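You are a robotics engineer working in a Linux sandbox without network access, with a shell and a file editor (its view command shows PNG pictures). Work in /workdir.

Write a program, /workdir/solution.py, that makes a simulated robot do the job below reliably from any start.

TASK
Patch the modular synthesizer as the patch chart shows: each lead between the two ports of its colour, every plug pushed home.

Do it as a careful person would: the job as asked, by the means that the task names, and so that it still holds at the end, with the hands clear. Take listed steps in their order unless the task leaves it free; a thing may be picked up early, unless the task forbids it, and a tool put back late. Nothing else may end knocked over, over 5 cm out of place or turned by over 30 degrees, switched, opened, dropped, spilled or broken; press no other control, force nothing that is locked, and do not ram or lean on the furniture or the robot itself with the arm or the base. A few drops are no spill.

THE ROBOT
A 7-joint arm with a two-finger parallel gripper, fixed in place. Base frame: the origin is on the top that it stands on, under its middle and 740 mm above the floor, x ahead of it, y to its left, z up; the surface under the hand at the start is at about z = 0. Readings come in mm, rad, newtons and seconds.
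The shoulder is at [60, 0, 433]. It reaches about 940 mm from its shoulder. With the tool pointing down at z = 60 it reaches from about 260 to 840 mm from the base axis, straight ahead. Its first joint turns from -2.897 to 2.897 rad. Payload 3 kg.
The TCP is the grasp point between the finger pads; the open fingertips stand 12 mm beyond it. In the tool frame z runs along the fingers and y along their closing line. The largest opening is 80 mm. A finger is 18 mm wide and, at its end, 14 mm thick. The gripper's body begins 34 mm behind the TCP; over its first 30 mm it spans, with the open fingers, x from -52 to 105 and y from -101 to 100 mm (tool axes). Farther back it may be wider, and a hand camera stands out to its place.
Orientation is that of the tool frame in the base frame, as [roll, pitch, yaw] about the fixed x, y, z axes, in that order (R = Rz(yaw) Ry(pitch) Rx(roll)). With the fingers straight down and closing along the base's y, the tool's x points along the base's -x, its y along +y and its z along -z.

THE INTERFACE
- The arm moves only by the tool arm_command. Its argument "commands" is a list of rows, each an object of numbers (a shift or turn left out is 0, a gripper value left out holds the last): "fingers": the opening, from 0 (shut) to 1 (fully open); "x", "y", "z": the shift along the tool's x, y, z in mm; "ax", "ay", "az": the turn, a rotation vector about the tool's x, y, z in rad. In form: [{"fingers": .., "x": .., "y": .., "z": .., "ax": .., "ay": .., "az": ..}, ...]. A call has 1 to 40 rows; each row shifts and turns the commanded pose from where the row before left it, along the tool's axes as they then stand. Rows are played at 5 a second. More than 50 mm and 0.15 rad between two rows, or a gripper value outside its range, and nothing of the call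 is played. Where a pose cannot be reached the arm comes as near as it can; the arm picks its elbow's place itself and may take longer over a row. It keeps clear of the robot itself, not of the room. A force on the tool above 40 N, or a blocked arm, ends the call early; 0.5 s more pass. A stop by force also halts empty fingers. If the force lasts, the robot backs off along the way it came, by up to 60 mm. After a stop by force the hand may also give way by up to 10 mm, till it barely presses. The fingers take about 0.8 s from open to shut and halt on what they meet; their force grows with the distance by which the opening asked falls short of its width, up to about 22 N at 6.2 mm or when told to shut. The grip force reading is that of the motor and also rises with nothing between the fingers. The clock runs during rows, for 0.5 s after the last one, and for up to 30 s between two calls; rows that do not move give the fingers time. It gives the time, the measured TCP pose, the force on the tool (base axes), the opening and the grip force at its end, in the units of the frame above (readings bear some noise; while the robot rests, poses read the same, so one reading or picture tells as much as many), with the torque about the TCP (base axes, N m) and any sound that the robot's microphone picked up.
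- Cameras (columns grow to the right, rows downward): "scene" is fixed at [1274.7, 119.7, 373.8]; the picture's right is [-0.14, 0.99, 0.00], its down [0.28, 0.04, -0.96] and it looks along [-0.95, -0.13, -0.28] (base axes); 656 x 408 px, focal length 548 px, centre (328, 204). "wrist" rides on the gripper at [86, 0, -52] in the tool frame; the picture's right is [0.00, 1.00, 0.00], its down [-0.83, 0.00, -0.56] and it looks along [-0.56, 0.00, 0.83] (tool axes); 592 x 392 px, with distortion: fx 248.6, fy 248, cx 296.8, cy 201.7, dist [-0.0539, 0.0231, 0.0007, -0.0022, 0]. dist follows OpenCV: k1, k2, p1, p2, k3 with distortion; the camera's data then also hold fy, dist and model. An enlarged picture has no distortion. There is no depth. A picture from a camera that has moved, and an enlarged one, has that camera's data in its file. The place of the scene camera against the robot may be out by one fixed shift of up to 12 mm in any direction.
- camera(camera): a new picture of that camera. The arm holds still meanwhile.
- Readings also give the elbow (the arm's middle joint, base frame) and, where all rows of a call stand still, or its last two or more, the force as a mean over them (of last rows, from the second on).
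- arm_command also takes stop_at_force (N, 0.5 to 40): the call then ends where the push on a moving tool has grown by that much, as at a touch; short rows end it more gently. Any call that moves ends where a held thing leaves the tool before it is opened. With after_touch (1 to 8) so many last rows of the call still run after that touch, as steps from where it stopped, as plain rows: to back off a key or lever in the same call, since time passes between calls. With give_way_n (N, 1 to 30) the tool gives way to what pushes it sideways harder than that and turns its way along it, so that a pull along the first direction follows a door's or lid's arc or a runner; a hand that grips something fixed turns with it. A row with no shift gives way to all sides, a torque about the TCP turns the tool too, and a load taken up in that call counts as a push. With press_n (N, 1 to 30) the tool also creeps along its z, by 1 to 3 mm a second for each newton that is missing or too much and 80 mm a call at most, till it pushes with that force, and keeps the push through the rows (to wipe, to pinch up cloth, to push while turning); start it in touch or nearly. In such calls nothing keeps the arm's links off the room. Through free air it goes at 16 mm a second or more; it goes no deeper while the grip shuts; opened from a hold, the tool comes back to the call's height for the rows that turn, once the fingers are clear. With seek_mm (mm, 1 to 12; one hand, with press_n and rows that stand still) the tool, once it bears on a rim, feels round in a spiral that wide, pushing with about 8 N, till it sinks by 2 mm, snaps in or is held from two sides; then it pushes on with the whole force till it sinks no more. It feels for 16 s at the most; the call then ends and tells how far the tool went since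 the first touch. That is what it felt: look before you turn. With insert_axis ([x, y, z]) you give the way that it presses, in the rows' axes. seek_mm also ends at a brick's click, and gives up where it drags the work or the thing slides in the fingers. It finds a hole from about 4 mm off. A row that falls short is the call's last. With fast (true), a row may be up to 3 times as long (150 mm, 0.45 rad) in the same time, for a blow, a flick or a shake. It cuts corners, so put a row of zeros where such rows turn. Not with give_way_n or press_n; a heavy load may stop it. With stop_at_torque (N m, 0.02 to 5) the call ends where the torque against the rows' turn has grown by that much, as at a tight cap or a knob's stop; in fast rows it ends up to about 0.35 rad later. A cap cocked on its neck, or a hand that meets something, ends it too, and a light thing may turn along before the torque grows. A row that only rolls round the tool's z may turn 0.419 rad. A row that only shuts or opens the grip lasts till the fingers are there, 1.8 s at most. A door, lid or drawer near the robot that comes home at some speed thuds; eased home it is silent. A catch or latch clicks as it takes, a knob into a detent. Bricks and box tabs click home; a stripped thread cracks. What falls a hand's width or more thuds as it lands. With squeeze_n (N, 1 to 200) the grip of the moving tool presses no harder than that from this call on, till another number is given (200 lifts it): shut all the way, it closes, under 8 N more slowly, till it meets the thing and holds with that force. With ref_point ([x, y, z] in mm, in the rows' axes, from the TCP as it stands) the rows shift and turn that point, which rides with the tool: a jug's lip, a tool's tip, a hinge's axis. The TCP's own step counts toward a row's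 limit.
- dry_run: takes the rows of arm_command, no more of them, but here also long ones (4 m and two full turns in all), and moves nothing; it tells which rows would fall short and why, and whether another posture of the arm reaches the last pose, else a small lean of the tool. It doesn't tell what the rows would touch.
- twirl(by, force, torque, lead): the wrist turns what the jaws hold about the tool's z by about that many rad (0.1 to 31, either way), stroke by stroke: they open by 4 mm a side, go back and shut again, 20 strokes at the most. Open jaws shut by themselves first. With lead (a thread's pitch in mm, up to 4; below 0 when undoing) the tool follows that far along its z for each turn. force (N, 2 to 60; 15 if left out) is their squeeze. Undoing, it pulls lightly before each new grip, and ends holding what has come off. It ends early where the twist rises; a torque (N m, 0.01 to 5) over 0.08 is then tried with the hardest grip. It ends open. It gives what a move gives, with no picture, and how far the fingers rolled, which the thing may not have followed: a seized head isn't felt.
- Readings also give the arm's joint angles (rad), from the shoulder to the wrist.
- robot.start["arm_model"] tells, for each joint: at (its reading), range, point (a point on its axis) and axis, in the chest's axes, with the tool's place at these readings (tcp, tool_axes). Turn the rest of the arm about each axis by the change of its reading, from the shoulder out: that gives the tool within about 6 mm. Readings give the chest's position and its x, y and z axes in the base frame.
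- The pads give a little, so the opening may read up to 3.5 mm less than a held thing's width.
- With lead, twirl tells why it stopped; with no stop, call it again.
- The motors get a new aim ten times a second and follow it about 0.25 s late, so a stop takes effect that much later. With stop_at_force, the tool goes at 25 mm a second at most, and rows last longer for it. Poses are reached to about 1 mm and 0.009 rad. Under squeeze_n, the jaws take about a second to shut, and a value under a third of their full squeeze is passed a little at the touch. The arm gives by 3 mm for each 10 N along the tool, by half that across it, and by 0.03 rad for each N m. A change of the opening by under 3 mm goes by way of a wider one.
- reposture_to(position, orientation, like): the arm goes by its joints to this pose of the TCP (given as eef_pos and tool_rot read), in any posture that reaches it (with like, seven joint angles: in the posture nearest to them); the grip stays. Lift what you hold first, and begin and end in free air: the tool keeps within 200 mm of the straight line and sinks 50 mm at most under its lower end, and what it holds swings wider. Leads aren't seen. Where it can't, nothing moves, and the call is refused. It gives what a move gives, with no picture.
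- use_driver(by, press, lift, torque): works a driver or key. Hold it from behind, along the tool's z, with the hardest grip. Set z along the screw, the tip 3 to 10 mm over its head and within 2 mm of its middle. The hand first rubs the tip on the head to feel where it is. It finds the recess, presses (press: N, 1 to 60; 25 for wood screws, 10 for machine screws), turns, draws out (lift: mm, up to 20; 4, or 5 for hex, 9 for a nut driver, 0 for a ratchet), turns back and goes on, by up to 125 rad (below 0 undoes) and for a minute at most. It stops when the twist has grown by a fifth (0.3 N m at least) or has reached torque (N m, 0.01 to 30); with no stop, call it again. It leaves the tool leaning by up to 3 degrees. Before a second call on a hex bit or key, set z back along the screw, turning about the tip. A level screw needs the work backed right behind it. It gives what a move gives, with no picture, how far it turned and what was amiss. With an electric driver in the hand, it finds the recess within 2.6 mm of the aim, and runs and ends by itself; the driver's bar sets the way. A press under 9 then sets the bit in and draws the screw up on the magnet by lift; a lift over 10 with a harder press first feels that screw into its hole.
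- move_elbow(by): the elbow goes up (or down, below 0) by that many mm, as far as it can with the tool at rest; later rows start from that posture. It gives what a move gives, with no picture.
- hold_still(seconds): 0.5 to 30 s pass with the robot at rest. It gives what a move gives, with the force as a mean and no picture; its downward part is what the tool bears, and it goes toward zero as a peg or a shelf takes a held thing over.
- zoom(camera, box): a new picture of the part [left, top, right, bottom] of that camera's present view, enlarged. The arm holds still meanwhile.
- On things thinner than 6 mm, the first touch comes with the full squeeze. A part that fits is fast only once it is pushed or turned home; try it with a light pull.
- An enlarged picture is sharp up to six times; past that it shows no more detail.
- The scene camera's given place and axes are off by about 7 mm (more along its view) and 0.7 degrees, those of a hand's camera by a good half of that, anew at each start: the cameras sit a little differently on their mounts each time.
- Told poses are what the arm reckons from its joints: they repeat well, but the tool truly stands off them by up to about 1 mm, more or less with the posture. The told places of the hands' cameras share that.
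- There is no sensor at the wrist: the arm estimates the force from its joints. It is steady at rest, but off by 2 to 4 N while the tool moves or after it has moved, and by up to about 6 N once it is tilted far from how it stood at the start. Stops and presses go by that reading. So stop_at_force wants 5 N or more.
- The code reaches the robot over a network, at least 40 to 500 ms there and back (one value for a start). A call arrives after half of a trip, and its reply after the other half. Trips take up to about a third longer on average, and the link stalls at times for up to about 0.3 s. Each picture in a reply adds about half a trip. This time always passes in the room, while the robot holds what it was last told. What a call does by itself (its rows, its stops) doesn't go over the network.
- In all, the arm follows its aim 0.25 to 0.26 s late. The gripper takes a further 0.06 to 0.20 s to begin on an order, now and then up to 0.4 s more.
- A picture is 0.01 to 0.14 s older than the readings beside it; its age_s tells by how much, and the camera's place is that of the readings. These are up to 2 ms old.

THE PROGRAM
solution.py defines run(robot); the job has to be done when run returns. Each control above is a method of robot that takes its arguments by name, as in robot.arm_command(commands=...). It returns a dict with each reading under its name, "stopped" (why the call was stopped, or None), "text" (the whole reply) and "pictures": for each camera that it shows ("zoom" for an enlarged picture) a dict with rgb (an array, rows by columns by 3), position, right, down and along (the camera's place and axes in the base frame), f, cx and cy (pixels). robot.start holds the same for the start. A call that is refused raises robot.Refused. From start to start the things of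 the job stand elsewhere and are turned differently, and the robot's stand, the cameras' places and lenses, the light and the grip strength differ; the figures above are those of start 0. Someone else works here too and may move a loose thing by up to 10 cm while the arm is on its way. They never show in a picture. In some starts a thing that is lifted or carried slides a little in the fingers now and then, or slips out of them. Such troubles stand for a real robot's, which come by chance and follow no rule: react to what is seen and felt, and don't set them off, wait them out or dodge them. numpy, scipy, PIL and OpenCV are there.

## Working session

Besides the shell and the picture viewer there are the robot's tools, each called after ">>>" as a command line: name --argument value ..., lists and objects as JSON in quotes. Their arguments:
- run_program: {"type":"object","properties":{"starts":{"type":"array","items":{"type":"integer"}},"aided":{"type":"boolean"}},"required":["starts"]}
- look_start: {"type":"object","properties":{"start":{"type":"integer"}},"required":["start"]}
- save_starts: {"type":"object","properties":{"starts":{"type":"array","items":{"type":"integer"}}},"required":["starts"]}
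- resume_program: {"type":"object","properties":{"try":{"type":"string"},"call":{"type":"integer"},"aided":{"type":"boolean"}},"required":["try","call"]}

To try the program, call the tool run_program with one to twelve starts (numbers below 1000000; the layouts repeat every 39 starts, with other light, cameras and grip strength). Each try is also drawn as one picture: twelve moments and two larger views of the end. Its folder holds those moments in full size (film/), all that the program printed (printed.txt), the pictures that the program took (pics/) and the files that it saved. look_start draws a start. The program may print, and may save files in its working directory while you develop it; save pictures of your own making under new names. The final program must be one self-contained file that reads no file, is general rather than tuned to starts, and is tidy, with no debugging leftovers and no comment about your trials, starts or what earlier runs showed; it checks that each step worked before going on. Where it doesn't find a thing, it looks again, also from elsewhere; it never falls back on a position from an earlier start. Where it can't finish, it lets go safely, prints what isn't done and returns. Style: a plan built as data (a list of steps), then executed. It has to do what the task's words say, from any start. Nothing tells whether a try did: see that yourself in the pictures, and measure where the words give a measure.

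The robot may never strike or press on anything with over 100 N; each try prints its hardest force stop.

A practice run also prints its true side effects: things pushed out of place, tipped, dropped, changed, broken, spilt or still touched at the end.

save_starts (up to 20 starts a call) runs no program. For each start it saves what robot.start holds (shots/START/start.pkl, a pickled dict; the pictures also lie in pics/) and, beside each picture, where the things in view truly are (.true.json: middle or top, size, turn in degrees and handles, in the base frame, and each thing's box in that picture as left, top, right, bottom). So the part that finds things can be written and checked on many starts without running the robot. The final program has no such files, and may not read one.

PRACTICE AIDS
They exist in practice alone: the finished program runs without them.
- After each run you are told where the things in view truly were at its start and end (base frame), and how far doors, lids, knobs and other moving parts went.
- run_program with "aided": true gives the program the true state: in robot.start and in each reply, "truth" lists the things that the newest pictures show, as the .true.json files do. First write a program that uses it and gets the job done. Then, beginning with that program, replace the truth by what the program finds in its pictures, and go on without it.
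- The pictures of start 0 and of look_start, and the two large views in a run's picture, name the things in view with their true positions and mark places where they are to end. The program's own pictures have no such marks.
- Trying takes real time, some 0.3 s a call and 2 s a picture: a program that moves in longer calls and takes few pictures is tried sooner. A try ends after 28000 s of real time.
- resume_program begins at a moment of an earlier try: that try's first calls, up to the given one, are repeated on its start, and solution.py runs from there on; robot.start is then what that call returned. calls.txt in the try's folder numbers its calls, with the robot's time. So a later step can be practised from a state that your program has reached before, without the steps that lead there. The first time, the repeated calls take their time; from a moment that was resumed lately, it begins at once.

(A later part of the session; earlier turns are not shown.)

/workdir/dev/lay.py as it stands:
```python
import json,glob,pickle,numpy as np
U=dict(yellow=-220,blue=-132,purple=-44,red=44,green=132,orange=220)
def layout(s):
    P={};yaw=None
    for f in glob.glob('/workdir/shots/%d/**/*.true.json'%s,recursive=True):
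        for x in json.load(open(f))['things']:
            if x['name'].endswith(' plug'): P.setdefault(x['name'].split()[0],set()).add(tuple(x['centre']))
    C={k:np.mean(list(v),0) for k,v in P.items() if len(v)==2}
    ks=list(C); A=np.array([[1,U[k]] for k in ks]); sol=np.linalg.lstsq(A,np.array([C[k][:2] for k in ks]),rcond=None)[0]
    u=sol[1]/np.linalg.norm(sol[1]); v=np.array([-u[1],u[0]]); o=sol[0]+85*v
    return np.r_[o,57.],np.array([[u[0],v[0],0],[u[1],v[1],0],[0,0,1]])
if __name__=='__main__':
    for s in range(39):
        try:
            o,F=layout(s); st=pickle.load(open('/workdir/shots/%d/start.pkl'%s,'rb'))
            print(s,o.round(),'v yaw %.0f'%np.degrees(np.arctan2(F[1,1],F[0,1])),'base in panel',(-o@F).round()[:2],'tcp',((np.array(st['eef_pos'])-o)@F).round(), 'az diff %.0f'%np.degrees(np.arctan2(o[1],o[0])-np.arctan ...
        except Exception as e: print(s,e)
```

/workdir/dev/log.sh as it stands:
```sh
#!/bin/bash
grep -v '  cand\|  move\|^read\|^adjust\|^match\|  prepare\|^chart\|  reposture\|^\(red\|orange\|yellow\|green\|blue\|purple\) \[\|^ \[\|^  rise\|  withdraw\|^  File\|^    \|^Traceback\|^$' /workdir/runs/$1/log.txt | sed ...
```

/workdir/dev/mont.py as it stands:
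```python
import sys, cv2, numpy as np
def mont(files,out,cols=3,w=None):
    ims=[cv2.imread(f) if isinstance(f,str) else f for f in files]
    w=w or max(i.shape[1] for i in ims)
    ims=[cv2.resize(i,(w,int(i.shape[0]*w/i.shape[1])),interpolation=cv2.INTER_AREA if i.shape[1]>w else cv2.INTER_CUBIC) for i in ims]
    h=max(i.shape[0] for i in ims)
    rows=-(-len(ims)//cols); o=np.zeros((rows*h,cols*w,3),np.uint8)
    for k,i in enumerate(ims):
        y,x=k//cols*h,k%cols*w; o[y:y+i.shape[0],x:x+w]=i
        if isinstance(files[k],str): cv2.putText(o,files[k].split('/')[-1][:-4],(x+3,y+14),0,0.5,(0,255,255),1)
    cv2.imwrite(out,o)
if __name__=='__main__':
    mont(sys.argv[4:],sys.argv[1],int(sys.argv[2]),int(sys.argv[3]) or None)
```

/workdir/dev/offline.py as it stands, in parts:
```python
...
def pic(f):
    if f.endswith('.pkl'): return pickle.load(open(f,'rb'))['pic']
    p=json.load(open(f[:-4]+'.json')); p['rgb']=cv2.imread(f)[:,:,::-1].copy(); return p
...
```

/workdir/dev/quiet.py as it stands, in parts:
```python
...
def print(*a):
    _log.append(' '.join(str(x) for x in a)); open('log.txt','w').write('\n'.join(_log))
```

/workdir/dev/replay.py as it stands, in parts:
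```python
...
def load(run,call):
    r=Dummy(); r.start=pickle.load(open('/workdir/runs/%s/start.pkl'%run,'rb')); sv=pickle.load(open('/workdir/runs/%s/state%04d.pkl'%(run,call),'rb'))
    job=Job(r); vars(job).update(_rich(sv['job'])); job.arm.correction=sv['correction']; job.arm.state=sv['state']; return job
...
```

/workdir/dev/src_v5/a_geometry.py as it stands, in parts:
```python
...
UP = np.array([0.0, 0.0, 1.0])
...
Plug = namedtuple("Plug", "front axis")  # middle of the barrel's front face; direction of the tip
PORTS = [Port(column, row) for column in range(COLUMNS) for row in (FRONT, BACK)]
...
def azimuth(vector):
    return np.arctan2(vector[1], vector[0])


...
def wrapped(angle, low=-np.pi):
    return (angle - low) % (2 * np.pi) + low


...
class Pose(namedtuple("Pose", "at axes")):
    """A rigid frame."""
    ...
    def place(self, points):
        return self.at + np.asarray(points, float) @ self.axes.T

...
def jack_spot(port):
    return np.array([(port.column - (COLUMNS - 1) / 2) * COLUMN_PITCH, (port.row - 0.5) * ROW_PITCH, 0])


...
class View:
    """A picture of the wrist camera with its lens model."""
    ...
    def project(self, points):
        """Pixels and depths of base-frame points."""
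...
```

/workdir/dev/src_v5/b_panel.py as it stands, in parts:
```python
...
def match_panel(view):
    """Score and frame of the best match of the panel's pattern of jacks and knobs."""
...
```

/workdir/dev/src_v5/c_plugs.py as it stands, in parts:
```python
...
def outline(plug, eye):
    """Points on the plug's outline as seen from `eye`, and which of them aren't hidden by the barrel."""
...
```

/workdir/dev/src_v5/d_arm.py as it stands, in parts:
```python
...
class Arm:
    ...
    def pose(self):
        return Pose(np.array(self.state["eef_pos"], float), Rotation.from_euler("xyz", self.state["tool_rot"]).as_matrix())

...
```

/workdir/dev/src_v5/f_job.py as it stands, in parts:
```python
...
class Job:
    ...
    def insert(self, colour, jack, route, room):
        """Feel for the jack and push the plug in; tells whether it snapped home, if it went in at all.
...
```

View /workdir/runs/022_start12/film.png

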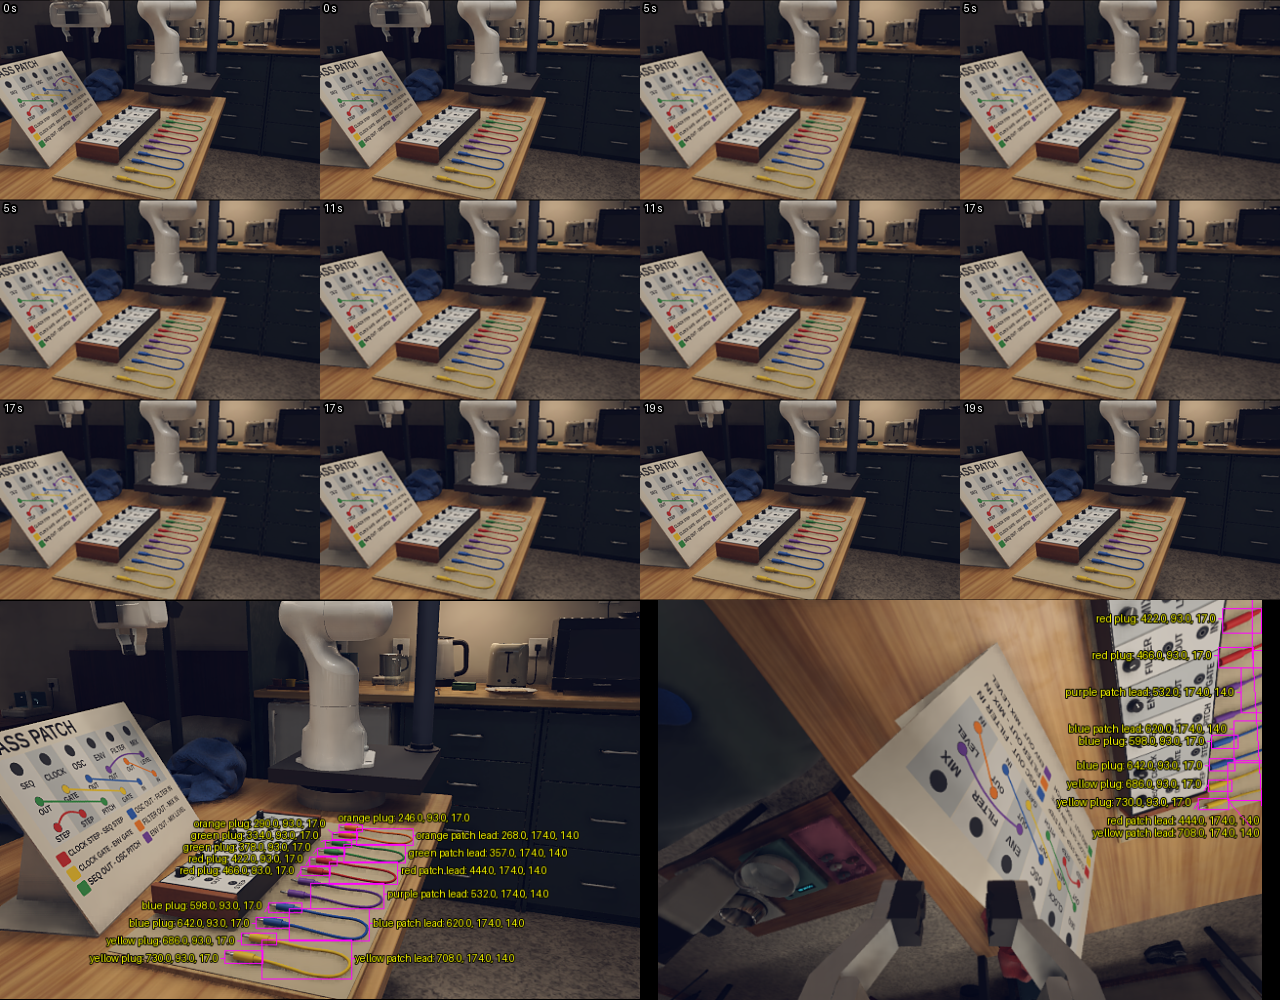

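```bash
cd /workdir; for s in 3 5 7 9; do echo "== $s"; grep '^rises\|^STEP\|^UNF' runs/022_start$s/log.txt | sed 's/STEP plug_in/\n#/; s/rises //; s/ call.*//' | awk '/^#|^STEP/{printf "\n%s %s %s:", $1,$2,$3; next} NF{printf " %s(%s,%s)", substr($1,1,1), $2, $3}' | sed 's/None/-/g'; echo; done; python3 -c "
import sys; sys.path.insert(0,'dev')
from lay import layout
import numpy as np
np.set_printoptions(precision=2,suppress=True)
o,F=layout(12); print(o,F[:,0],F[:,1], -o@F)"; ls runs/022_start12 runs/022_start3 | head -40
```

```text
== 3

STEP survey 0.0:
# purple 5B:
# purple 3B: p(inf,0.0)
# purple 3B: p(inf,-0.2)
# orange 4B: r(-,inf) p(-0.6,-0.7)
# orange 5F: r(-,-) o(0.0,inf) g(-,inf) p(-0.3,-1.1)
# blue 2B: o(0.1,0.8) p(-0.5,-0.3)
# blue 4F: o(0.3,0.3) b(-0.5,inf) p(-1.0,-0.7)
# yellow 1B: o(-0.3,1.0) b(-0.7,-0.1) p(-0.2,-0.2)
# yellow 3F: o(-0.3,0.4) y(-0.5,inf) b(-0.6,-0.5) p(-0.5,0.1)
# green 0B: o(-0.2,0.4) y(-0.5,-0.1) b(-0.4,-0.2) p(-0.2,-0.3)
# green 2F: o(-0.2,0.0) y(-,-0.1) g(-0.1,inf) b(-0.9,-0.3) p(-0.4,-0.2)
# red 0F: o(-0.5,0.1) y(-0.2,-0.1) g(-0.2,-0.4) b(-0.6,-0.3) p(-0.4,0.2)
# red 1F: r(-0.4,inf) o(-0.1,1.1) y(-0.5,0.0) g(-2.2,-0.2) b(-,-0.1) p(-0.7,-0.2)
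STEP inspect 743.0: r(-0.6,-0.6) o(1.3,1.1) y(-0.1,0.2) g(-0.2,-0.2) b(-0.5,-0.3) p(-0.5,-0.9)
== 5

STEP survey 0.0:
# purple 5B:
# purple 3B: p(inf,-0.7)
# orange 4B: r(-,inf) g(-,inf) p(-0.1,-0.3)
# orange 5F: r(-,inf) o(5.9,inf) U(orange,Port(column=4,) g(-,inf) p(-0.1,-0.7)
# orange 4B: r(-,inf) o(-0.2,inf) g(-,inf) p(-0.1,-0.4)
# orange 5F: r(-,inf) o(0.5,inf) g(-,inf) p(0.1,0.2)
# blue 2B: o(0.1,-0.1) p(-0.6,-0.4)
# blue 4F: o(0.7,0.0) b(0.2,inf) p(-0.0,-0.0)
# yellow 1B: o(0.3,-0.3) b(-0.6,-0.4) p(-0.7,-0.2)
# yellow 3F: o(-,-0.0) y(-0.2,inf) b(-0.8,-0.3) p(-0.2,-0.2)
# green 0B: o(-0.2,1.3) y(0.0,-0.1) b(-0.5,-0.4) p(-0.5,-0.1)
# green 2F: o(-,-1.1) y(-0.5,-0.5) g(-0.4,inf) b(-0.9,-0.5) p(-0.7,-0.4)
# red 0F: o(8.4,0.6) U(orange,Port(column=4,) y(0.2,0.1) g(-0.1,0.1) b(-0.4,-0.2) p(-0.2,-0.2)
# orange 4B: o(-0.2,2.7) y(-,1.2) g(-0.5,0.1) b(-0.1,-0.3) p(0.1,-0.6)
# red 0F: o(-0.5,-0.1) y(-0.0,-0.2) g(-0.7,-0.1) b(-0.8,-0.7) p(-1.2,-)
# red 1F: r(-0.2,inf) o(-0.6,-0.4) y(-0.0,-0.2) g(-0.1,-0.5) b(-,-0.3) p(-0.3,-0.2)
STEP inspect 828.0: r(-0.2,-0.5) o(7.1,-0.4) U(orange,Port(column=4,) y(-0.4,-0.3) g(-0.4,-0.6) b(-0.6,-0.5) p(-0.8,-0.5)
# orange 4B: r(-1.1,-0.3) o(0.5,1.5) y(-,1.4) g(-0.0,-0.0) b(-,-0.1) p(-,0.3)
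STEP inspect 860.7: r(-0.6,-0.4) o(-0.4,-0.5) y(-0.4,-0.2) g(-0.4,-0.1) b(-1.0,-0.5) p(-0.5,-0.2)
== 7

STEP survey 0.0:
# purple 5B:
# purple 3B: p(inf,-0.9)
# orange 4B: r(-,-) y(-,inf) g(-,inf) p(-0.2,-0.7)
# orange 5F: r(-,-) o(-0.9,inf) y(-,inf) g(-,inf) p(-0.8,-1.2)
# blue 2B: o(-0.1,0.0) p(-0.4,-0.7)
# blue 4F: o(0.4,1.1) b(-0.0,inf) p(-0.3,-0.1)
# yellow 1B: o(-0.1,0.0) b(-0.3,-0.4) p(-0.3,-0.5)
# yellow 3F: o(0.4,2.3) y(-0.2,inf) b(0.0,-0.3) p(0.2,0.6)
# green 0B: o(0.8,1.4) y(0.4,0.0) b(-0.1,-0.3) p(-0.1,-0.0)
# green 2F: o(0.2,-0.2) y(0.3,0.0) g(-0.1,inf) b(-0.3,-0.3) p(-0.9,-0.5)
# red 0F: o(-0.0,-0.2) y(-0.8,-0.5) g(-0.4,-0.7) b(-0.8,-0.9) p(-0.9,-0.0)
# red 1F: r(-0.1,inf) o(-0.1,0.1) y(-0.7,0.1) g(0.0,-0.0) b(-0.0,-0.1) p(-0.0,-0.1)
STEP inspect 772.7: r(-0.2,-0.4) o(0.3,-0.2) y(-0.4,-0.1) g(-0.1,-0.0) b(-0.7,-0.7) p(-0.3,-0.6)
== 9

STEP survey 0.0:
# purple 5B:
# purple 3B: r(-,inf) p(inf,-0.6)
# orange 4B: p(-0.3,-0.1)
# orange 5F: o(-0.1,inf) p(-1.4,-0.8)
# blue 2B: o(-0.1,-0.0) p(-0.3,-0.3)
# blue 4F: r(-,inf) o(-0.2,-0.3) g(-,inf) b(-0.7,inf) p(-1.0,-0.8)
# yellow 1B: o(0.0,0.2) b(-0.1,0.1) p(-0.2,0.5)
# yellow 3F: o(0.3,-0.0) y(-0.2,inf) b(-0.6,-0.7) p(-0.7,0.2)
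# green 0B: o(0.2,0.4) y(-0.6,-0.1) b(-0.1,-0.4) p(-0.6,-0.1)
# green 2F: o(1.2,-0.3) y(-0.1,-0.0) g(-0.2,inf) b(-0.4,-0.3) p(-1.0,-0.2)
# red 0F: o(0.2,-0.0) y(0.0,-0.0) g(-0.4,-0.2) b(-0.4,-0.2) p(-0.4,-0.4)
# red 1F: r(-0.3,inf) o(0.1,0.2) y(-0.4,-0.3) g(-0.8,-0.2) b(-0.4,-0.3) p(-0.4,-0.0)
# red 1F: r(-0.6,inf) o(0.1,-0.3) y(6.4,-0.1) U(yellow,Port(column=1,) g(-,-0.2) b(-0.1,-0.0) p(0.1,-0.1)
# yellow 1B: r(-0.5,-) o(-0.0,0.1) y(1.8,0.2) g(1.0,3.2) U(green,Port(column=2,) b(-0.7,1.4) p(7.6,0.0) U(purple,Port(column=3,) r(-0.4,inf) o(0.0,0.2) y(0.4,0.0) g(-,-0.2) b(-0.5,-0.3) p(-0.4,0.1)
# red 1F: r(-0.9,inf) o(0.4,-0.1) y(-0.6,-0.2) g(-0.9,-0.1) b(-0.8,-0.2) p(-0.3,0.0)
STEP inspect 1028.5: r(-0.7,-0.7) o(-0.2,-0.4) y(-0.5,-0.3) g(-0.8,-0.5) b(-0.8,-0.9) p(-1.0,-1.2)
[488.   8.  57.] [-1. -0.  0.] [ 0. -1.  0.] [488.   8. -57.]
runs/022_start12:
calls.txt
film
film.png
log.txt
pics
printed.txt
solution.py
start.pkl
state0000.pkl
state0003.pkl
state0006.pkl
state0009.pkl

runs/022_start3:
calls.txt
film
film.png
log.txt
pics
printed.txt
s01_grip.png
s02_aim.png
s03_done.png
s04_grip.png
s05_setback.png
s06_setback.png
s07_grip.png
s08_aim.png
s09_done.png
s10_grip.png
s11_aim.png
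s12_done.png
s13_grip.png
s14_aim.png
s15_done.png
s16_grip.png
s17_aim.png
s18_done.png
s19_grip.png
```

```bash
cd /workdir; cat > dev/t14.py <<'E'
exec(open('/workdir/dev/offline.py').read())
def trace(*a): pass
for s in map(int,sys.argv[1:]):
    st=pickle.load(open('/workdir/shots/%d/start.pkl'%s,'rb')); o,F=layout(s)
    sc=View(st['pictures']['scene']); p=sc.pose; aim=p.at-p.axes[:,2]*p.at[2]/p.axes[2,2]
    px,d=sc.project(o)
    out=[]
    for v in (sc,View(st['pictures']['wrist'])):
        score,pan=match_panel(v); out.append('%.2f %4.0f'%(score,np.linalg.norm(pan.at-o) if pan else -1))
    print('%2d az %4.0f r %3.0f hand %4.0f r %3.0f aim %4.0f px %s d %.0f camz %.0f'%(s,np.degrees(azimuth(o)),np.hypot(*o[:2]),np.degrees(wrapped(azimuth(st['eef_pos'])-azimuth(o))),np.hypot(*st['eef_pos'][:2]),np.degrees(wrapped(azimuth(aim)-azimuth(o))),px.round(),d,p.at[2]),*out)
E
ls shots | wc -l; (python3 dev/t14.py $(seq 0 19) > /tmp/a.txt & python3 dev/t14.py $(seq 20 38) > /tmp/b.txt; wait); cat /tmp/a.txt /tmp/b.txt; ls runs/022_start3/pics | tail -14; head -c 600 shots/3/pics/*scene.true.json
```

```text
50
 0 az  -13 r 508 hand  -21 r 555 aim  -83 px [248. 255.] d 861 camz 374 0.68   30 0.86    4
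 1 az  -56 r 512 hand   15 r 418 aim   -4 px [268. 256.] d 852 camz 383 0.74   29 0.71    7
 2 az   -7 r 501 hand   54 r 395 aim  -10 px [385. 248.] d 928 camz 399 0.79    8 0.85   16
 3 az  -85 r 487 hand   21 r 510 aim   -1 px [378. 230.] d 938 camz 595 0.75    2 0.45  627
 4 az   11 r 516 hand  -19 r 481 aim   -6 px [386. 210.] d 916 camz 749 0.78   13 0.84    3
 5 az   -0 r 493 hand   52 r 539 aim  -13 px [405. 250.] d 938 camz 381 0.68   32 0.62   12
 6 az   -0 r 491 hand   -8 r 488 aim  -10 px [370. 231.] d 934 camz 377 0.71   30 0.68    5
 7 az   -0 r 504 hand  -18 r 485 aim    3 px [382. 214.] d 931 camz 713 0.75    4 0.87    4
 8 az  -13 r 508 hand   52 r 485 aim    1 px [371. 226.] d 922 camz 599 0.81   19 0.46  174
 9 az    0 r 515 hand  -52 r 516 aim  -13 px [392. 222.] d 926 camz 742 0.74   15 0.79    9
10 az   13 r 512 hand    0 r 529 aim   -4 px [381. 206.] d 941 camz 768 0.75   27 0.74    7
11 az   11 r 519 hand  -55 r 499 aim   -6 px [412. 226.] d 902 camz 610 0.71   29 0.47  111
12 az    1 r 488 hand  -19 r 508 aim  -89 px [269. 254.] d 882 camz 378 0.75   11 0.73    4
13 az   44 r 502 hand    4 r 453 aim    2 px [371. 208.] d 966 camz 725 0.76    3 0.76    1
14 az  -12 r 517 hand  -11 r 478 aim    4 px [391. 216.] d 950 camz 678 0.81   22 0.80    1
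15 az    1 r 485 hand  -11 r 478 aim   -4 px [409. 221.] d 928 camz 443 0.77   15 0.77    2
16 az    1 r 488 hand  -19 r 474 aim    2 px [370. 210.] d 941 camz 747 0.81    7 0.85    7
17 az   -2 r 495 hand    1 r 516 aim   14 px [243. 209.] d 918 camz 704 0.75   15 0.71    8
18 az   -1 r 505 hand   41 r 541 aim    0 px [383. 226.] d 919 camz 604 0.71   31 0.69   15
19 az   11 r 514 hand  -26 r 485 aim    3 px [386. 221.] d 908 camz 639 0.80    6 0.82    3
20 az   51 r 501 hand   11 r 430 aim   -2 px [365. 211.] d 971 camz 678 0.79    4 0.82    6
21 az   51 r 503 hand   16 r 556 aim    5 px [382. 212.] d 933 camz 751 0.75   13 0.85    8
22 az   -1 r 499 hand   50 r 493 aim   -6 px [382. 242.] d 906 camz 452 0.75   12 0.59    5
23 az   45 r 487 hand   -1 r 531 aim   13 px [258. 189.] d 959 camz 816 0.77   17 0.72    3
24 az   -6 r 455 hand   14 r 463 aim   10 px [278. 199.] d 934 camz 835 0.70   22 0.69    3
25 az  -11 r 514 hand   17 r 482 aim   11 px [254. 206.] d 919 camz 781 0.71   24 0.69    2
26 az   -7 r 499 hand   24 r 516 aim   11 px [265. 210.] d 918 camz 757 0.83   15 0.72   53
27 az   50 r 497 hand  -12 r 505 aim    2 px [400. 226.] d 933 camz 614 0.82   10 0.54    6
28 az   -1 r 500 hand   24 r 537 aim   -9 px [382. 247.] d 910 camz 412 0.50   92 0.73    8
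29 az  -12 r 502 hand   13 r 515 aim    6 px [276. 221.] d 940 camz 701 0.83    7 0.68   64
30 az   49 r 497 hand  -14 r 482 aim   12 px [254. 209.] d 959 camz 774 0.71    7 0.56    2
31 az   -5 r 501 hand    1 r 474 aim    3 px [405. 231.] d 864 camz 406 0.66   29 0.76    5
32 az   -1 r 490 hand   12 r 550 aim   11 px [263. 206.] d 960 camz 803 0.79    7 0.54   62
33 az   10 r 505 hand   31 r 530 aim   13 px [265. 210.] d 922 camz 802 0.86   14 0.81    9
34 az   -7 r 499 hand    7 r 485 aim    5 px [396. 207.] d 925 camz 701 0.78    7 0.71   10
35 az  -45 r 506 hand   -2 r 460 aim    6 px [381. 206.] d 949 camz 762 0.79    8 0.67    4
36 az  -12 r 509 hand   16 r 536 aim   -5 px [392. 243.] d 928 camz 454 0.73   28 0.62  109
37 az   -7 r 492 hand   22 r 485 aim    8 px [256. 230.] d 896 camz 582 0.73    8 0.71    5
38 az  -46 r 453 hand   49 r 485 aim    9 px [385. 188.] d 955 camz 967 0.75   21 0.33  467
444_zoom.json
444_zoom.png
447_wrist.json
447_wrist.png
449_wrist.json
449_wrist.png
451_wrist.json
451_wrist.png
453_wrist.json
453_wrist.png
455_wrist.json
455_wrist.png
457_wrist.json
457_wrist.png
{"time_s": 0.0, "things": [{"name": "red patch lead", "centre": [212.0, -442.0, 14.0], "corners": [[154.0, -420.0, 16.0], [153.0, -464.0, 16.0], [255.0, -461.0, 13.0], [255.0, -429.0, 13.0]], "top_z": 16.0, "box": [264, 272, 334, 306]}, {"name": "red plug", "centre": [130.0, -463.0, 17.0], "size": [11.0, 11.0, 50.0], "yaw": 90.0, "tilt": 90, "foot_top_z": [11.0, 22.0], "box": [323, 264, 350, 274]}, {"name": "red plug", "centre": [131.0, -419.0, 17.0], "size": [11.0, 11.0, 50.0], "yaw": 90.0, "tilt": 90, "foot_top_z": [11.0, 22.0], "box": [333, 280, 362, 291]}, {"name": "yellow patch lead", "ce
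```

```bash
cd /workdir; python3 - <<'E'
exec(open('/workdir/dev/offline.py').read())
import pickle
sv=pickle.load(open('runs/022_start3/state0400.pkl','rb')); pan=Pose(*sv['job']['panel'][1]); print(pan.at)
ims=[]
for k in (449,451):
    v=View(pic('runs/022_start3/pics/%d_wrist.png'%k),sv['correction'])
    c=v.project(pan.place([55,-19,10]))[0]; K=7
    M=np.array([[K,0,K*(90-c[0])],[0,K,K*(32-c[1])]],float)
    im=cv2.warpAffine(v.rgb,M,(180*K,64*K),flags=cv2.INTER_CUBIC)[:,:,::-1].copy()
    for p in PORTS:
        if p.row==0:
            P,cl=outline(Plug(pan.place(jack_spot(p)),-UP),v.pose.at)
            for u in v.project(P[cl])[0]: cv2.circle(im,tuple(int(round(t)) for t in (u-c+[90,32])*K),2,(0,0,0),-1)
    ims.append(im)
cv2.imwrite('view/m.png',np.vstack(ims))
E
```

```text
[  44.08 -484.41   56.91]
```

View /workdir/view/m.png

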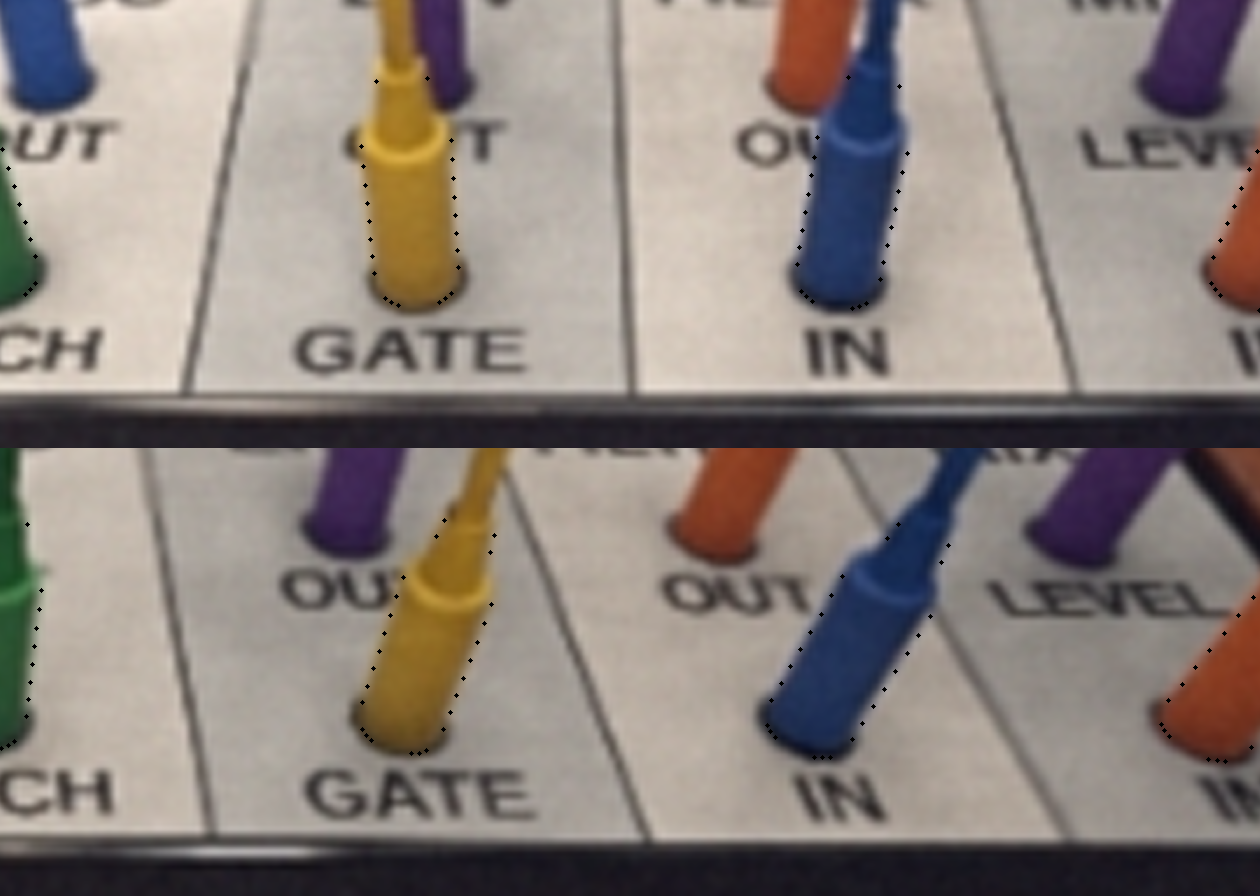

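```bash
cd /workdir; dev/log.sh 022_start33 170 | grep -v '^rises\|^grip' | head -120
```

```text
STEP survey 0.0 call 0
## purple 5B 33.4 call 27
route slant 43 skew 0 lean 40 cost 3.6 grip 1.9 n 68 via [ -35. -163. 74.] [ -6. -29. 28.]
pick purple [-21.95 -74.21 -40.31] [-0. 1. 0.01] refit [-0.04 -0.01 -0.24] [1. 1. 1. 1.] held [ 4.92 0. 21.94]
[1grip] grip 9.5 [0.36 0.42 0.05]
held [ 0.52 -0.81 0.4 ] -1.576 0.484
[2aim] press 11 4.5 SANK [': [-0.6, -1.5, -13.1]', 'heard: snap'] 9.5 [1.8, -0.9, 1.8]
seek [1.4 0.35 0.61] True
[3done] ## purple 3B 82.9 call 57
route slant 54 skew -0 lean 150 cost 3.4 grip 0.5 n 196 via [-43. -74. 50.] [-15. -26. 28.]
pick purple [ 108.91 -131.53 -36.2 ] [-0.56 -0.57 -0.6 ] refit [-0.04 -0.03 -0.52] [1. 1. 1. 1.] held [13.69 0. 15.5 ]
[4grip] grip 10.1 [ 0.06 0.78 -0.43]
held [-2.04 -1.1 0.52] -5.402 0.394
[5aim] press 11 4.5 SANK [': [-1.9, -1.6, -7.7]'] 10.1 [0.1, 0.0, 1.8]
seek [2.93 3.19 6.25] False
press 18 1 None [': [-0.2, 0.0, -1.8]'] 10.1 [3.8, 2.8, 9.8]
seek [2.8 2.96 4.22] False
press 23 1 None [': [0.1, -0.1, -1.9]'] 10.1 [2.0, 3.6, 10.9]
seek [2.77 2.9 2.61] False
held [-3.17 -0.35 0.46] -4.277 0.247
stands [2.25 2. 3.8 ] [ 0.01 0.02 -1. ]
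press 22 1 SANK [': [0.0, 0.3, -1.7]', 'heard: snap'] 10.1 [0.3, 1.0, 2.2]
[6done] ## orange 4B 174.4 call 93
route slant 48 skew -0 lean 30 cost 5.5 grip 1.8 n 103 via [ -28. -157. 74.] [ -5. -30. 73.]
pick orange [198.25 -74.32 -39.85] [-0.01 1. 0.03] refit [ 0.12 -0.12 -1.47] [1. 1. 1. 1.] held [ 6.17 0. 21.09]
[7grip] grip 9.4 [0.67 0.36 0.6 ]
held [ 0.52 -2.01 0.28] -8.84 0.403
[8aim] press 11 4.5 None [': [4.9, -1.8, -6.0]'] 9.5 [1.6, 3.8, 6.0]
seek [-4.45 2.15 7.97] False
press 18 1 None [': [-0.3, -0.2, -1.6]'] 9.5 [2.7, -0.5, 6.2]
seek [-3.6 2.06 6.4 ] False
press 23 1 None [': [0.2, -1.6, -1.0]'] 9.5 [2.1, 2.8, 6.0]
seek [-3.9 3.46 5.52] False
held [-6.76 1.06 0.86] 7.858 0.401
stands [-6.96 8.96 13.77] [ 0.14 -0.23 -0.96]
held [-8.08 0.12 0.26] 2.005 0.404
[9aim] press 11 4.5 None [': [1.0, -5.0, -0.5]'] 9.5 [4.6, 2.8, 8.0]
seek [ 1.24 4.75 16.88] False
held [-9.1 -0.24 -0.06] 3.274 0.306
stands [ 1.22 4.79 17.9 ] [ 0.01 -0.01 -1. ]
held [-7.78 -0.05 0.2 ] 7.571 0.402
TROUBLE the orange plug has slid too far in the fingers
[10setback] SETBACK the orange plug has slid too far in the fingers
[11setback] ## orange 4B 316.2 call 146
route slant 40 skew -12 lean 20 cost 16.3 grip 12.2 n 114 via [ -19. -153. 74.] [ -4. -30. 28.]
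pick orange [ 183.42 -102.41 -40.55] [ 0.54 0.84 -0.01] refit [ 0.03 -0.07 -0.57] [1. 1. 1. 1.] held [ 4.15 0. 22.38]
STOP stopped in row 1: the force on the tool passed its limit at 42 N (the readings are from after the stop) [329.7 213.9 34.1]
SETBACK a move was stopped (stopped in row 1: the force on the tool passed its limit at 42 N (the readings are from after the stop))
[12setback] ## orange 4B 346.5 call 166
route slant 40 skew 0 lean 20 cost 10.1 grip 1.8 n 133 via [ -19. -153. 74.] [ -4. -30. 73.]
pick orange [206.5 -79.44 -40.55] [ 0.3 0.95 -0.04] refit [-0.01 0.07 -0.41] [1. 1. 1. 1.] held [ 4.15 0. 22.38]
[13grip] grip 9.7 [ 0.67 -0.17 0.59]
held [ 0.42 -3.85 0.6 ] 0.982 0.414
[14aim] press 11 4.5 SANK [': [0.0, -0.3, -5.8]', 'heard: snap'] 9.5 [1.9, 0.4, 2.4]
seek [ 1.55 -1.25 0.91] True
[15done] ## orange 5F 399.1 call 196
route slant 54 skew -0 lean -180 cost 4.5 grip 0.8 n 159 via [ -0. -85. 50.] [ -0. -30. 28.]
pick orange [ 63.89 -109.77 -39.18] [-0.52 -0.22 -0.83] refit [-2.27 0.12 4.35] [1. 1. 0.96 0.96] held [13.69 0. 15.5 ]
[16grip] grip 9.9 [ 0.65 -0.4 -0.2 ]
held [ 0.2 -0.4 0.54] -6.262 0.404
[17aim] press 11 4.5 SANK [': [-0.9, -1.0, -8.0]'] 9.9 [0.2, 0.8, 0.1]
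seek [1.33 2.95 4.88] False
press 18 1 None [': [-0.1, 0.0, -1.6]'] 9.9 [2.0, -0.2, 6.9]
seek [1.42 2.67 3.39] False
press 23 1 SANK [': [-0.1, 0.4, -3.4]', 'heard: snap'] 9.9 [3.0, -0.9, 1.6]
seek [1.17 2.25 0.14] True
[18done] ## blue 2B 478.4 call 224
route slant 48 skew -0 lean 30 cost 3.5 grip 1.8 n 30 via [ -28. -157. 74.] [ -5. -30. 28.]
pick blue [-109.66 -74.33 -39.98] [-0. 1. 0.02] refit [ 0.16 -0.16 -0.29] [1. 1. 1. 1.] held [ 6.17 0. 21.09]
[19grip] grip 9.5 [-0.01 0.32 -0.1 ]
held [0. 0.14 0.4 ] -0.552 0.403
[20aim] press 11 4.5 SANK [': [0.1, -0.1, -5.5]', 'heard: snap'] 9.5 [1.6, 0.7, -0.3]
seek [1.56 0.33 1.18] True
[21done] ## blue 4F 528.3 call 252
route slant 54 skew -0 lean 150 cost 3.6 grip 0.5 n 271 via [-43. -74. 50.] [-15. -26. 73.]
pick blue [ -52.96 -138. -37.16] [-0.53 -0.67 -0.52] refit [-0.06 0.01 -0.71] [1. 1. 1. 0.96] held [13.69 0. 15.5 ]
[22grip] grip 10.1 [ 0.31 0.49 -0.13]
held [-1.6 -0.5 0.46] -0.409 0.412
[23aim] press 11 4.5 SANK [': [-0.1, 0.1, -5.6]', 'heard: snap'] 10.1 [3.0, -0.4, 0.0]
seek [0.95 0.25 0.46] True
[24done] ## yellow 1B 580.7 call 279
UNFILLED orange 4,1 inf
UNFILLED orange 5,0 inf
UNFILLED blue 4,0 inf
UNFILLED purple 5,1 inf
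SETBACK a plug has come out again
[25setback] ## purple 5B 594.8 call 289
UNFILLED purple 3,1 inf
SETBACK a plug has come out again
[26setback] ## purple 5B 606.2 call 299
UNFILLED blue 2,1 inf
SETBACK a plug has come out again
[27setback] ## purple 5B 622.4 call 311
route none 0 0
shift purple [ 38.33 -17.99 51.78] [ 50.55 -185. -25. ] []
pinch 2.5
HEARD ['heard: pop']
SETBACK no purple plug lay where it could be taken
[28setback] ## purple 5B 661.7 call 338
route none 6 5
shift purple [ 89.91 -87.29 40.02] [ 46.52 -185. -25. ] []
pinch 2.9
STOP stopped in row 19: the force on the tool passed its limit at 40 N (the readings are from after the stop) [451.7 259.2 69.7]
SETBACK a move was stopped (stopped in row 19: the force on the tool passed its limit at 40 N (the readings are from after the stop))
[29setback] HEARD ['heard: pop']
## purple 5B 695.5 call 357
route none 0 0
SETBACK no purple plug lay where it could be taken
[30setback] RuntimeError: dev limit
real time 1519.96
```

```bash
cd /workdir; for s in 5 7 9; do echo == $s; dev/log.sh 022_start$s 150 | grep -v '^rises\|^held\|^pick\|grip\] grip' | sed 's/ via .*//; s/ n [0-9]*$//; s/ call .*//; s/heard: //; s/SANK //' | awk '/##|STEP/{printf "\n"} {printf "%s | ", $0}' | sed "s/\[': //g; s/'//g; s/press //g; s/ \[[-0-9. ]*, [-0-9. ]*, [-0-9. ]*\] | seek/ seek/g" | cut -c1-900; echo; done
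```

```text
== 5

STEP survey 0.0 | 
## purple 5B 36.8 | route slant 43 skew -0 lean 40 cost 3.4 grip 1.8 | [2aim] 11 4.5 [0.3, -0.2, -5.5], snap] 9.6 seek [ 0.48 -0.22 -0.28] True | 
[3done] ## purple 3B 95.9 | route slant -62 skew -12 lean -180 cost 6.0 grip 3.6 | [5aim] 11 4.5 [0.0, -0.4, -8.2]] 9.9 seek [-0.01 1.98 4.25] False | 18 1 [0.2, 0.5, -3.9], snap] 9.9 seek [-0.14 1.72 0.19] True | 
[6done] ## orange 4B 159.4 | route slant 43 skew 0 lean 30 cost 6.5 grip 1.9 | [8aim] 11 4.5 [0.3, -0.5, -5.9], snap] 9.9 seek [ 0.08 0.03 -0.15] True | 
[9done] ## orange 5F 217.2 | UNFILLED orange 4,1 5.943 | SETBACK a plug has come out again | 
[10setback] ## orange 4B 234.2 | 
## orange 5F 243.4 | route slant -84 skew 0 lean -170 cost 8.3 grip 4.7 | [12aim] 11 4.5 [-0.1, 0.1, -6.3], snap] 9.9 seek [ 0.04 0.81 -0.75] True | 
[13done] ## blue 2B 292.2 | route slant 43 skew 0 lean 30 cost 3.0 grip 1.8 | [15aim] 11 4.5 [0.5, -1.7, -13.5], snap] 9.4 seek [ 0.02 0.75 -0.44] True | 
[16done] ## blue 4F 341.9 | route slant 48 skew -0 lean 150 cost 6.6 grip 2.1 | [18aim] 11 4.5 [0.1, 0.0, -12.5], snap] 9.9 seek [0.41 1.02 0.4 ] True | 
[19done] ## yellow 1B 400.6 | route slant 43 skew -0 lean 30 cost 3.9 grip 1.9 | [21aim] 11 4.5 [0.7, -0.6, -6.0], snap] 9.6 seek [ 0.03 0.42 -0.09] True | 
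[22done] ## yellow 3F 457.4 | route slant 54 skew -0 lean 150 cost 2.8 grip 0.5 | [24aim] 11 4.5 [0.3, 0.3, -5.9], snap] 9.6 seek [-0.46 -0.24 -0.26] True | 
[25done] ## green 0B 511.3 | route slant 43 skew 0 lean 30 cost 3.7 grip 2.0 | [27aim] 11 4.5 [1.0, -1.6, -13.5], snap] 9.4 seek [-0.33 0.9 -0.44] True | 
[28done] ## green 2F 577.2 | route slant -72 skew -0 lean -180 cost 4.0 grip 2.0 | [30aim] 11 4.5 [0.0, 0.2, -5.9], snap] 9.9 seek [0.2 0.32 0.11] True | 
[31done] ## red 0F 632.6 | UNFILLED orange 4,1 8.358 | SETBACK a plug has come out again | 
[32setback] ## orange 4B 655.3 | 
## red 0F 665.8 | route slant 43 skew -0 lean 80 cost 5.5 grip 2.0 | [34aim] 11 4.5 [4.1, -0.9, -8.3]] 9.4 seek [-3.37 1.09 4.5 ] False | 18 1 None [-0.1, -0.3, -1.8]] 9.4 seek [-3.43 1.15 2.62] False | 23 1 [0.1, -0.5, -3.8], snap] 9.4 seek [-3.08 1.31 -1.03] True | 
[35done] ## red 1F 775.3 | route slant -84 skew 12 lean -180 cost 5.3 grip 3.0 | [37aim] 11 4.5 [0.1, -0.1, -5.6], snap] 9.6 seek [-0.28 0.63 -0.22] True | 
[38done] STEP inspect 828.0 | UNFILLED orange 4,1 7.094 | 
## orange 4B 844.5 | 
STEP inspect 860.7 | real time 1478.269 | 

== 7

STEP survey 0.0 | 
## purple 5B 29.4 | route slant 43 skew -0 lean 40 cost 3.5 grip 2.1 | [2aim] 11 4.5 [-0.2, -0.2, -12.8], snap] 9.9 seek [ 1.35 -0.93 0.79] True | 
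[3done] ## purple 3B 80.8 | route slant 54 skew 0 lean 150 cost 3.8 grip 0.5 | [5aim] 11 4.5 None [0.5, -4.5, -1.4]] 10.1 seek [ 1.33 5.41 12.71] False | stands [ 1.58 5.85 13.18] [-0.01 -0.02 -1. ] | [6aim] 11 4.5 [-3.2, -3.5, -7.3]] 10.1 seek [3.1 4.15 6.57] False | 18 1 None [-0.1, -0.1, -0.8]] 10.1 seek [3.04 4.02 5.76] False | 23 1 None [0.1, 0.0, -0.5]] 10.1 seek [3.07 4.05 5.27] False | stands [2.37 2.78 8.18] [ 0.02 0.03 -1. ] | 22 1 [0.1, 0.6, -7.5], snap] 9.9 [-0.3, -1.7, 2.0] | 
[7done] ## orange 4B 205.0 | route slant 40 skew -0 lean 30 cost 7.1 grip 2.9 | [9aim] 11 4.5 [0.6, -0.1, -5.1]] 9.7 seek [ 0.62 -0.35 5.45] False | 18 1 [-0.3, 0.0, -4.8], snap] 9.7 seek [ 0.75 -0.29 0.85] True | 
[10done] ## orange 5F 263.9 | route slant -84 skew -0 lean -180 cost 4.1 grip 2.0 | [12aim] 11 4.5 [-1.0, 1.0, -12.9], snap] 9.9 seek [ 0.93 -0.14 -0.88] True | 
[13done] ## blue 2B 306.5 | route slant 43 skew 0 lean 40 cost 3.8 grip 2.0 | [15aim] 11 4.5 [0.1, -0.3, -6.0], snap] 9.9 seek [ 1.07 -0.56 1.81] True | 
[16done] ## blue 4F 352.6 | route slant 54 skew -0 lean 150 cost 2.4 grip 0.5 | [18aim] 11 4.5 [-2.1, 0.0, -10.1]] 10.3 seek [1.54 1.74 3.49] False | 18 1 [0.1, 0.2, -3.0], snap] 10.3 seek [1.32 1.38 0.41] True | 
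[19done] ## yellow 1B 403.5 | route slant 43 skew -0 lean 40 cost 4.4 grip 1.9 | [21aim] 11 4.5 [-0.7, -0.7, -12.9], snap] 9.7 seek [ 2. -1.06 1.09] True | 
[22done] ## yellow 3F 455.4 | route slant 54 skew 0 lean 150 cost 2.9 grip 0.4 | [24aim] 11 4.5 [-2.1, -2.1, -7.9]] 9.9 seek [2.66 3.58 6.02] False | 18 1 None [-0.1, -0.1, -1.7]] 9.9 seek [2.34 3.34 4.26] False | 23 1 None [-0.2, -0.1, -1.9]] 9.9 seek [2.66 3.35 2.47] False | stands [2.1 2.36 4.83] [-0. -0.01 -1. ] | 22 1 [0.0, 0.1, -2.7], snap] 9.9 [-0.6, -2.4, 3.8] | 
[25done] ## green 0B 547.3 | route slant 43 skew 0 lean 30 cost 3.5 grip 1.9 | [27aim] 11 4.5 [-0.7, -0.3, -12.7], snap] 9.9 seek [ 1.43 -0.29 1.32] True | 
[28done] ## green 2F 606.6 | route slant -72 skew 0 lean -180 cost 4.2 grip 2.0 | [30aim] 11 4.5 [-0.5, 0.3, -12.0], snap] 9.9 seek [ 0.78 -0.04 0.68] True | 
[31done] ## red 0F 661.1 | route slant 43 skew 0 lean 70 cost 5.9 grip 1.8 | [33aim] 11 4.5 [0.6, -0.3, -5.6], snap] 9.7 seek [ 0.64 -0.1 1.76] True | 
[34done] ## red 1F 719.0 | route slant -72 skew -0 lean -180 cost 3.7 grip 2.0 | [36aim] 11 4.5 [-1.3, 0.2, -12.7], snap] 9.9 seek [ 0.81 -0.21 1.11] True | 
[37done] STEP inspect 772.7 | real time 1463.37 | 

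== 9

STEP survey 0.0 | 
## purple 5B 37.6 | route slant 43 skew -0 lean -50 cost 6.2 grip 1.9 | [2aim] 11 4.5 [0.5, 0.2, -6.4], snap] 9.6 seek [ 0.35 -1.28 -1.51] True | 
[3done] ## purple 3B 105.0 | route slant 43 skew -12 lean -180 cost 2.1 grip 0.9 | [5aim] 11 4.5 [0.5, -0.7, -6.5], snap] 10.1 seek [ 0.92 -0.13 -1.36] True | 
[6done] ## orange 4B 160.1 | route slant 43 skew 0 lean -160 cost 12.6 grip 1.8 | [8aim] 11 4.5 [0.3, -0.5, -5.8], snap] 9.6 seek [ 0.69 0.3 -1.5 ] True | 
[9done] ## orange 5F 226.4 | route slant 54 skew -0 lean 150 cost 1.4 grip 0.5 | [11aim] 11 4.5 [2.3, 3.1, -7.4]] 10.1 seek [3.57 3.51 3.75] False | 18 1 None [0.2, 0.1, -0.3]] 10.1 seek [3.59 3.42 3.42] False | 23 1 None [-0.2, 0.1, -0.2]] 10.1 seek [3.47 3.34 3.17] False | stands [2.65 1.92 3.18] [-0.01 -0.02 -1. ] | 22 1 [0.5, -0.1, -5.2], snap] 10.2 [1.4, 0.1, 1.5] | 
[12done] ## blue 2B 330.4 | route slant 43 skew 0 lean 140 cost 9.6 grip 1.9 | [14aim] 11 4.5 [-0.1, 0.0, -5.7], snap] 10.0 seek [ 1.79 0.45 -1.25] True | 
[15done] ## blue 4F 393.6 | route slant 48 skew -12 lean 170 cost 3.5 grip 2.4 | [17aim] 11 4.5 [0.3, 0.4, -5.9], snap] 10.2 seek [ 1.53 0.83 -1.7 ] True | 
[18done] ## yellow 1B 445.6 | route slant 43 skew 0 lean 140 cost 10.7 grip 1.9 | [20aim] 11 4.5 [0.0, -0.3, -6.2], snap] 9.5 seek [ 1.73 0.48 -1.33] True | 
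[21done] ## yellow 3F 511.9 | route slant 48 skew 0 lean -180 cost 4.5 grip 3.6 | [23aim] 11 4.5 [0.5, -0.3, -6.1], snap] 9.4 seek [ 1.47 0.5 -1.48] True | 
[24done] ## green 0B 564.2 | route slant 48 skew -0 lean 140 cost 13.6 grip 1.8 | [26aim] 11 4.5 [0.1, 0.0, -6.2], snap] 9.5 seek [ 1.71 0.37 -2. ] True | 
[27done] ## green 2F 639.8 | route slant 48 skew -0 lean 170 cost 1.2 grip 0.2 | [29aim] 11 4.5 [1.0, -1.3, -13.4], snap] 9.7 seek [ 0.93 -0.7 -1.5 ] True | 
[30done] ## red 0F 689.7 | route slant 48 skew -0 lean 140 cost 10.4 grip 1.8 | [32aim] 11 4.5 [-0.4, -0.5, -5.9], snap] 9.6 seek [ 1.51 0.33 -1.47] True | 
[33done] ## red 1F 766.9 | route slant 48 skew -12 lean -180 cost 2.2 grip 0.9 | [35aim] 11 4.5 None [-1.6, -5.1, -3.1]] 10.1 seek [-4.03 -3.65 7.8 ] False | 18 1 [-0.2, 6.9, -16.1]] 10.0 seek [-4.19 2.49 -8.53] False | 23 1 stopped in row 3: the force on the tool passed its limit at 40 N (the readings are from after the stop) [1.0, 0.4, 0.1]] 10.0 [0.4, -1 | seek [-3.29 3.31 -8.74] False | stands [-3.3 -0.44 -3.37] [-0.01 -0.27 -0.96] | [36aim] 11 4.5 stopped in row 3: the force on the tool passed its limit at 40 N (the readings are from after the stop) [-8.9, -4.3, -4.4]]  | seek [-8.5 -3.97 -2.36] False | 18 1 None [0.3, 0.3, 0.0]] 10.2 seek [-8. -3.59 -2.29] False | 23 1 None [0.5, 0.1, -0.3]] 10.2 seek [-7.34 -2.39 -2.16] False | stands [-7.32 -1.23 2.46] [ 0. 0.03 -1. ] | TROUBLE the red plug slipped out of the fingers | [37setback] SETBACK the red plug slipped out of the fingers |
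[38setback] ## red 1F 930.2 | UNFILLED yellow 1,1 6.389 | SETBACK a plug has come out again | 
[39setback] ## yellow 1B 948.9 | UNFILLED green 2,0 3.159 | UNFILLED purple 3,1 7.61 | 
## red 1F 974.5 | route slant 54 skew -12 lean 170 cost 5.3 grip 1.5 | [41aim] 11 4.5 [0.6, -0.9, -12.6], snap] 10.1 seek [ 1.34 0.04 -1.53] True | 
[42done] STEP inspect 1028.5 | real time 1813.122 | 
```

```bash
cd /workdir; r=runs/022_start33; python3 dev/mont.py view/m.png 3 520 $r/s21_done.png $r/s23_aim.png $r/s24_done.png $r/s25_setback.png $r/s27_setback.png $r/s29_setback.png $r/s08_aim.png $r/s10_setback.png $r/s12_setback.png; awk '/^snap 23/{f=1} f{print; n++} n>22{exit}' $r/log.txt | grep -v "cand\|rise" | cut -c1-170
```

```text
snap 23 aim
press 11 4.5 stopped in row 3: it sank and bears again, or is held from two sides; the commanded pose is now the measured one ['the tool went since the first touch: [-0.1
seek [0.95 0.25 0.46] True
  withdraw [ inf  inf 2.75 2.87 1.48 1.69 1.13 1.27  inf  inf  inf  inf]
  move [436. 147. 103.] 4 miss 1.8 0.004 F 6 [ 0.53  0.72  0.02  2.04 -0.43  1.3  -3.33] dq 0.01
  move [417. 116. 350.] 10 miss 1.8 0.006 F 3 [ 0.36  0.13 -0.07  2.13  0.04  1.72 -3.12] dq 0.01
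snap 24 done
STEP plug_in yellow 1B 580.7 call 279
  prepare 0.405 1.115 15.995
  move [419. 276. 350.] 17 miss 1.8 0.008 F 1 [ 0.66  0.22  0.23  2.04 -0.54  1.62 -0.48] dq 0.01
  move [419. 276. 173.] 4 miss 0.7 0.006 F 2 [ 0.71  0.58  0.16  2.03 -0.61  1.38 -0.3 ] dq 0.03
  move [494. 331. 187.] 3 miss 0.6 0.003 F 3 [ 0.81  0.88  0.09  1.5  -0.66  1.75 -0.43] dq 0.01
  move [569. 276. 173.] 3 miss 0.4 0.008 F 2 [ 0.64  0.82  0.07  1.58 -0.69  1.48 -0.52] dq 0.01
  move [526. 243. 350.] 5 miss 0.9 0.010 F 2 [ 0.6   0.34  0.11  1.87 -0.63  1.58 -0.63] dq 0.01
UNFILLED orange Port(column=4, row=1) inf
UNFILLED orange Port(column=5, row=0) inf
UNFILLED blue Port(column=4, row=0) inf
UNFILLED purple Port(column=5, row=1) inf
```

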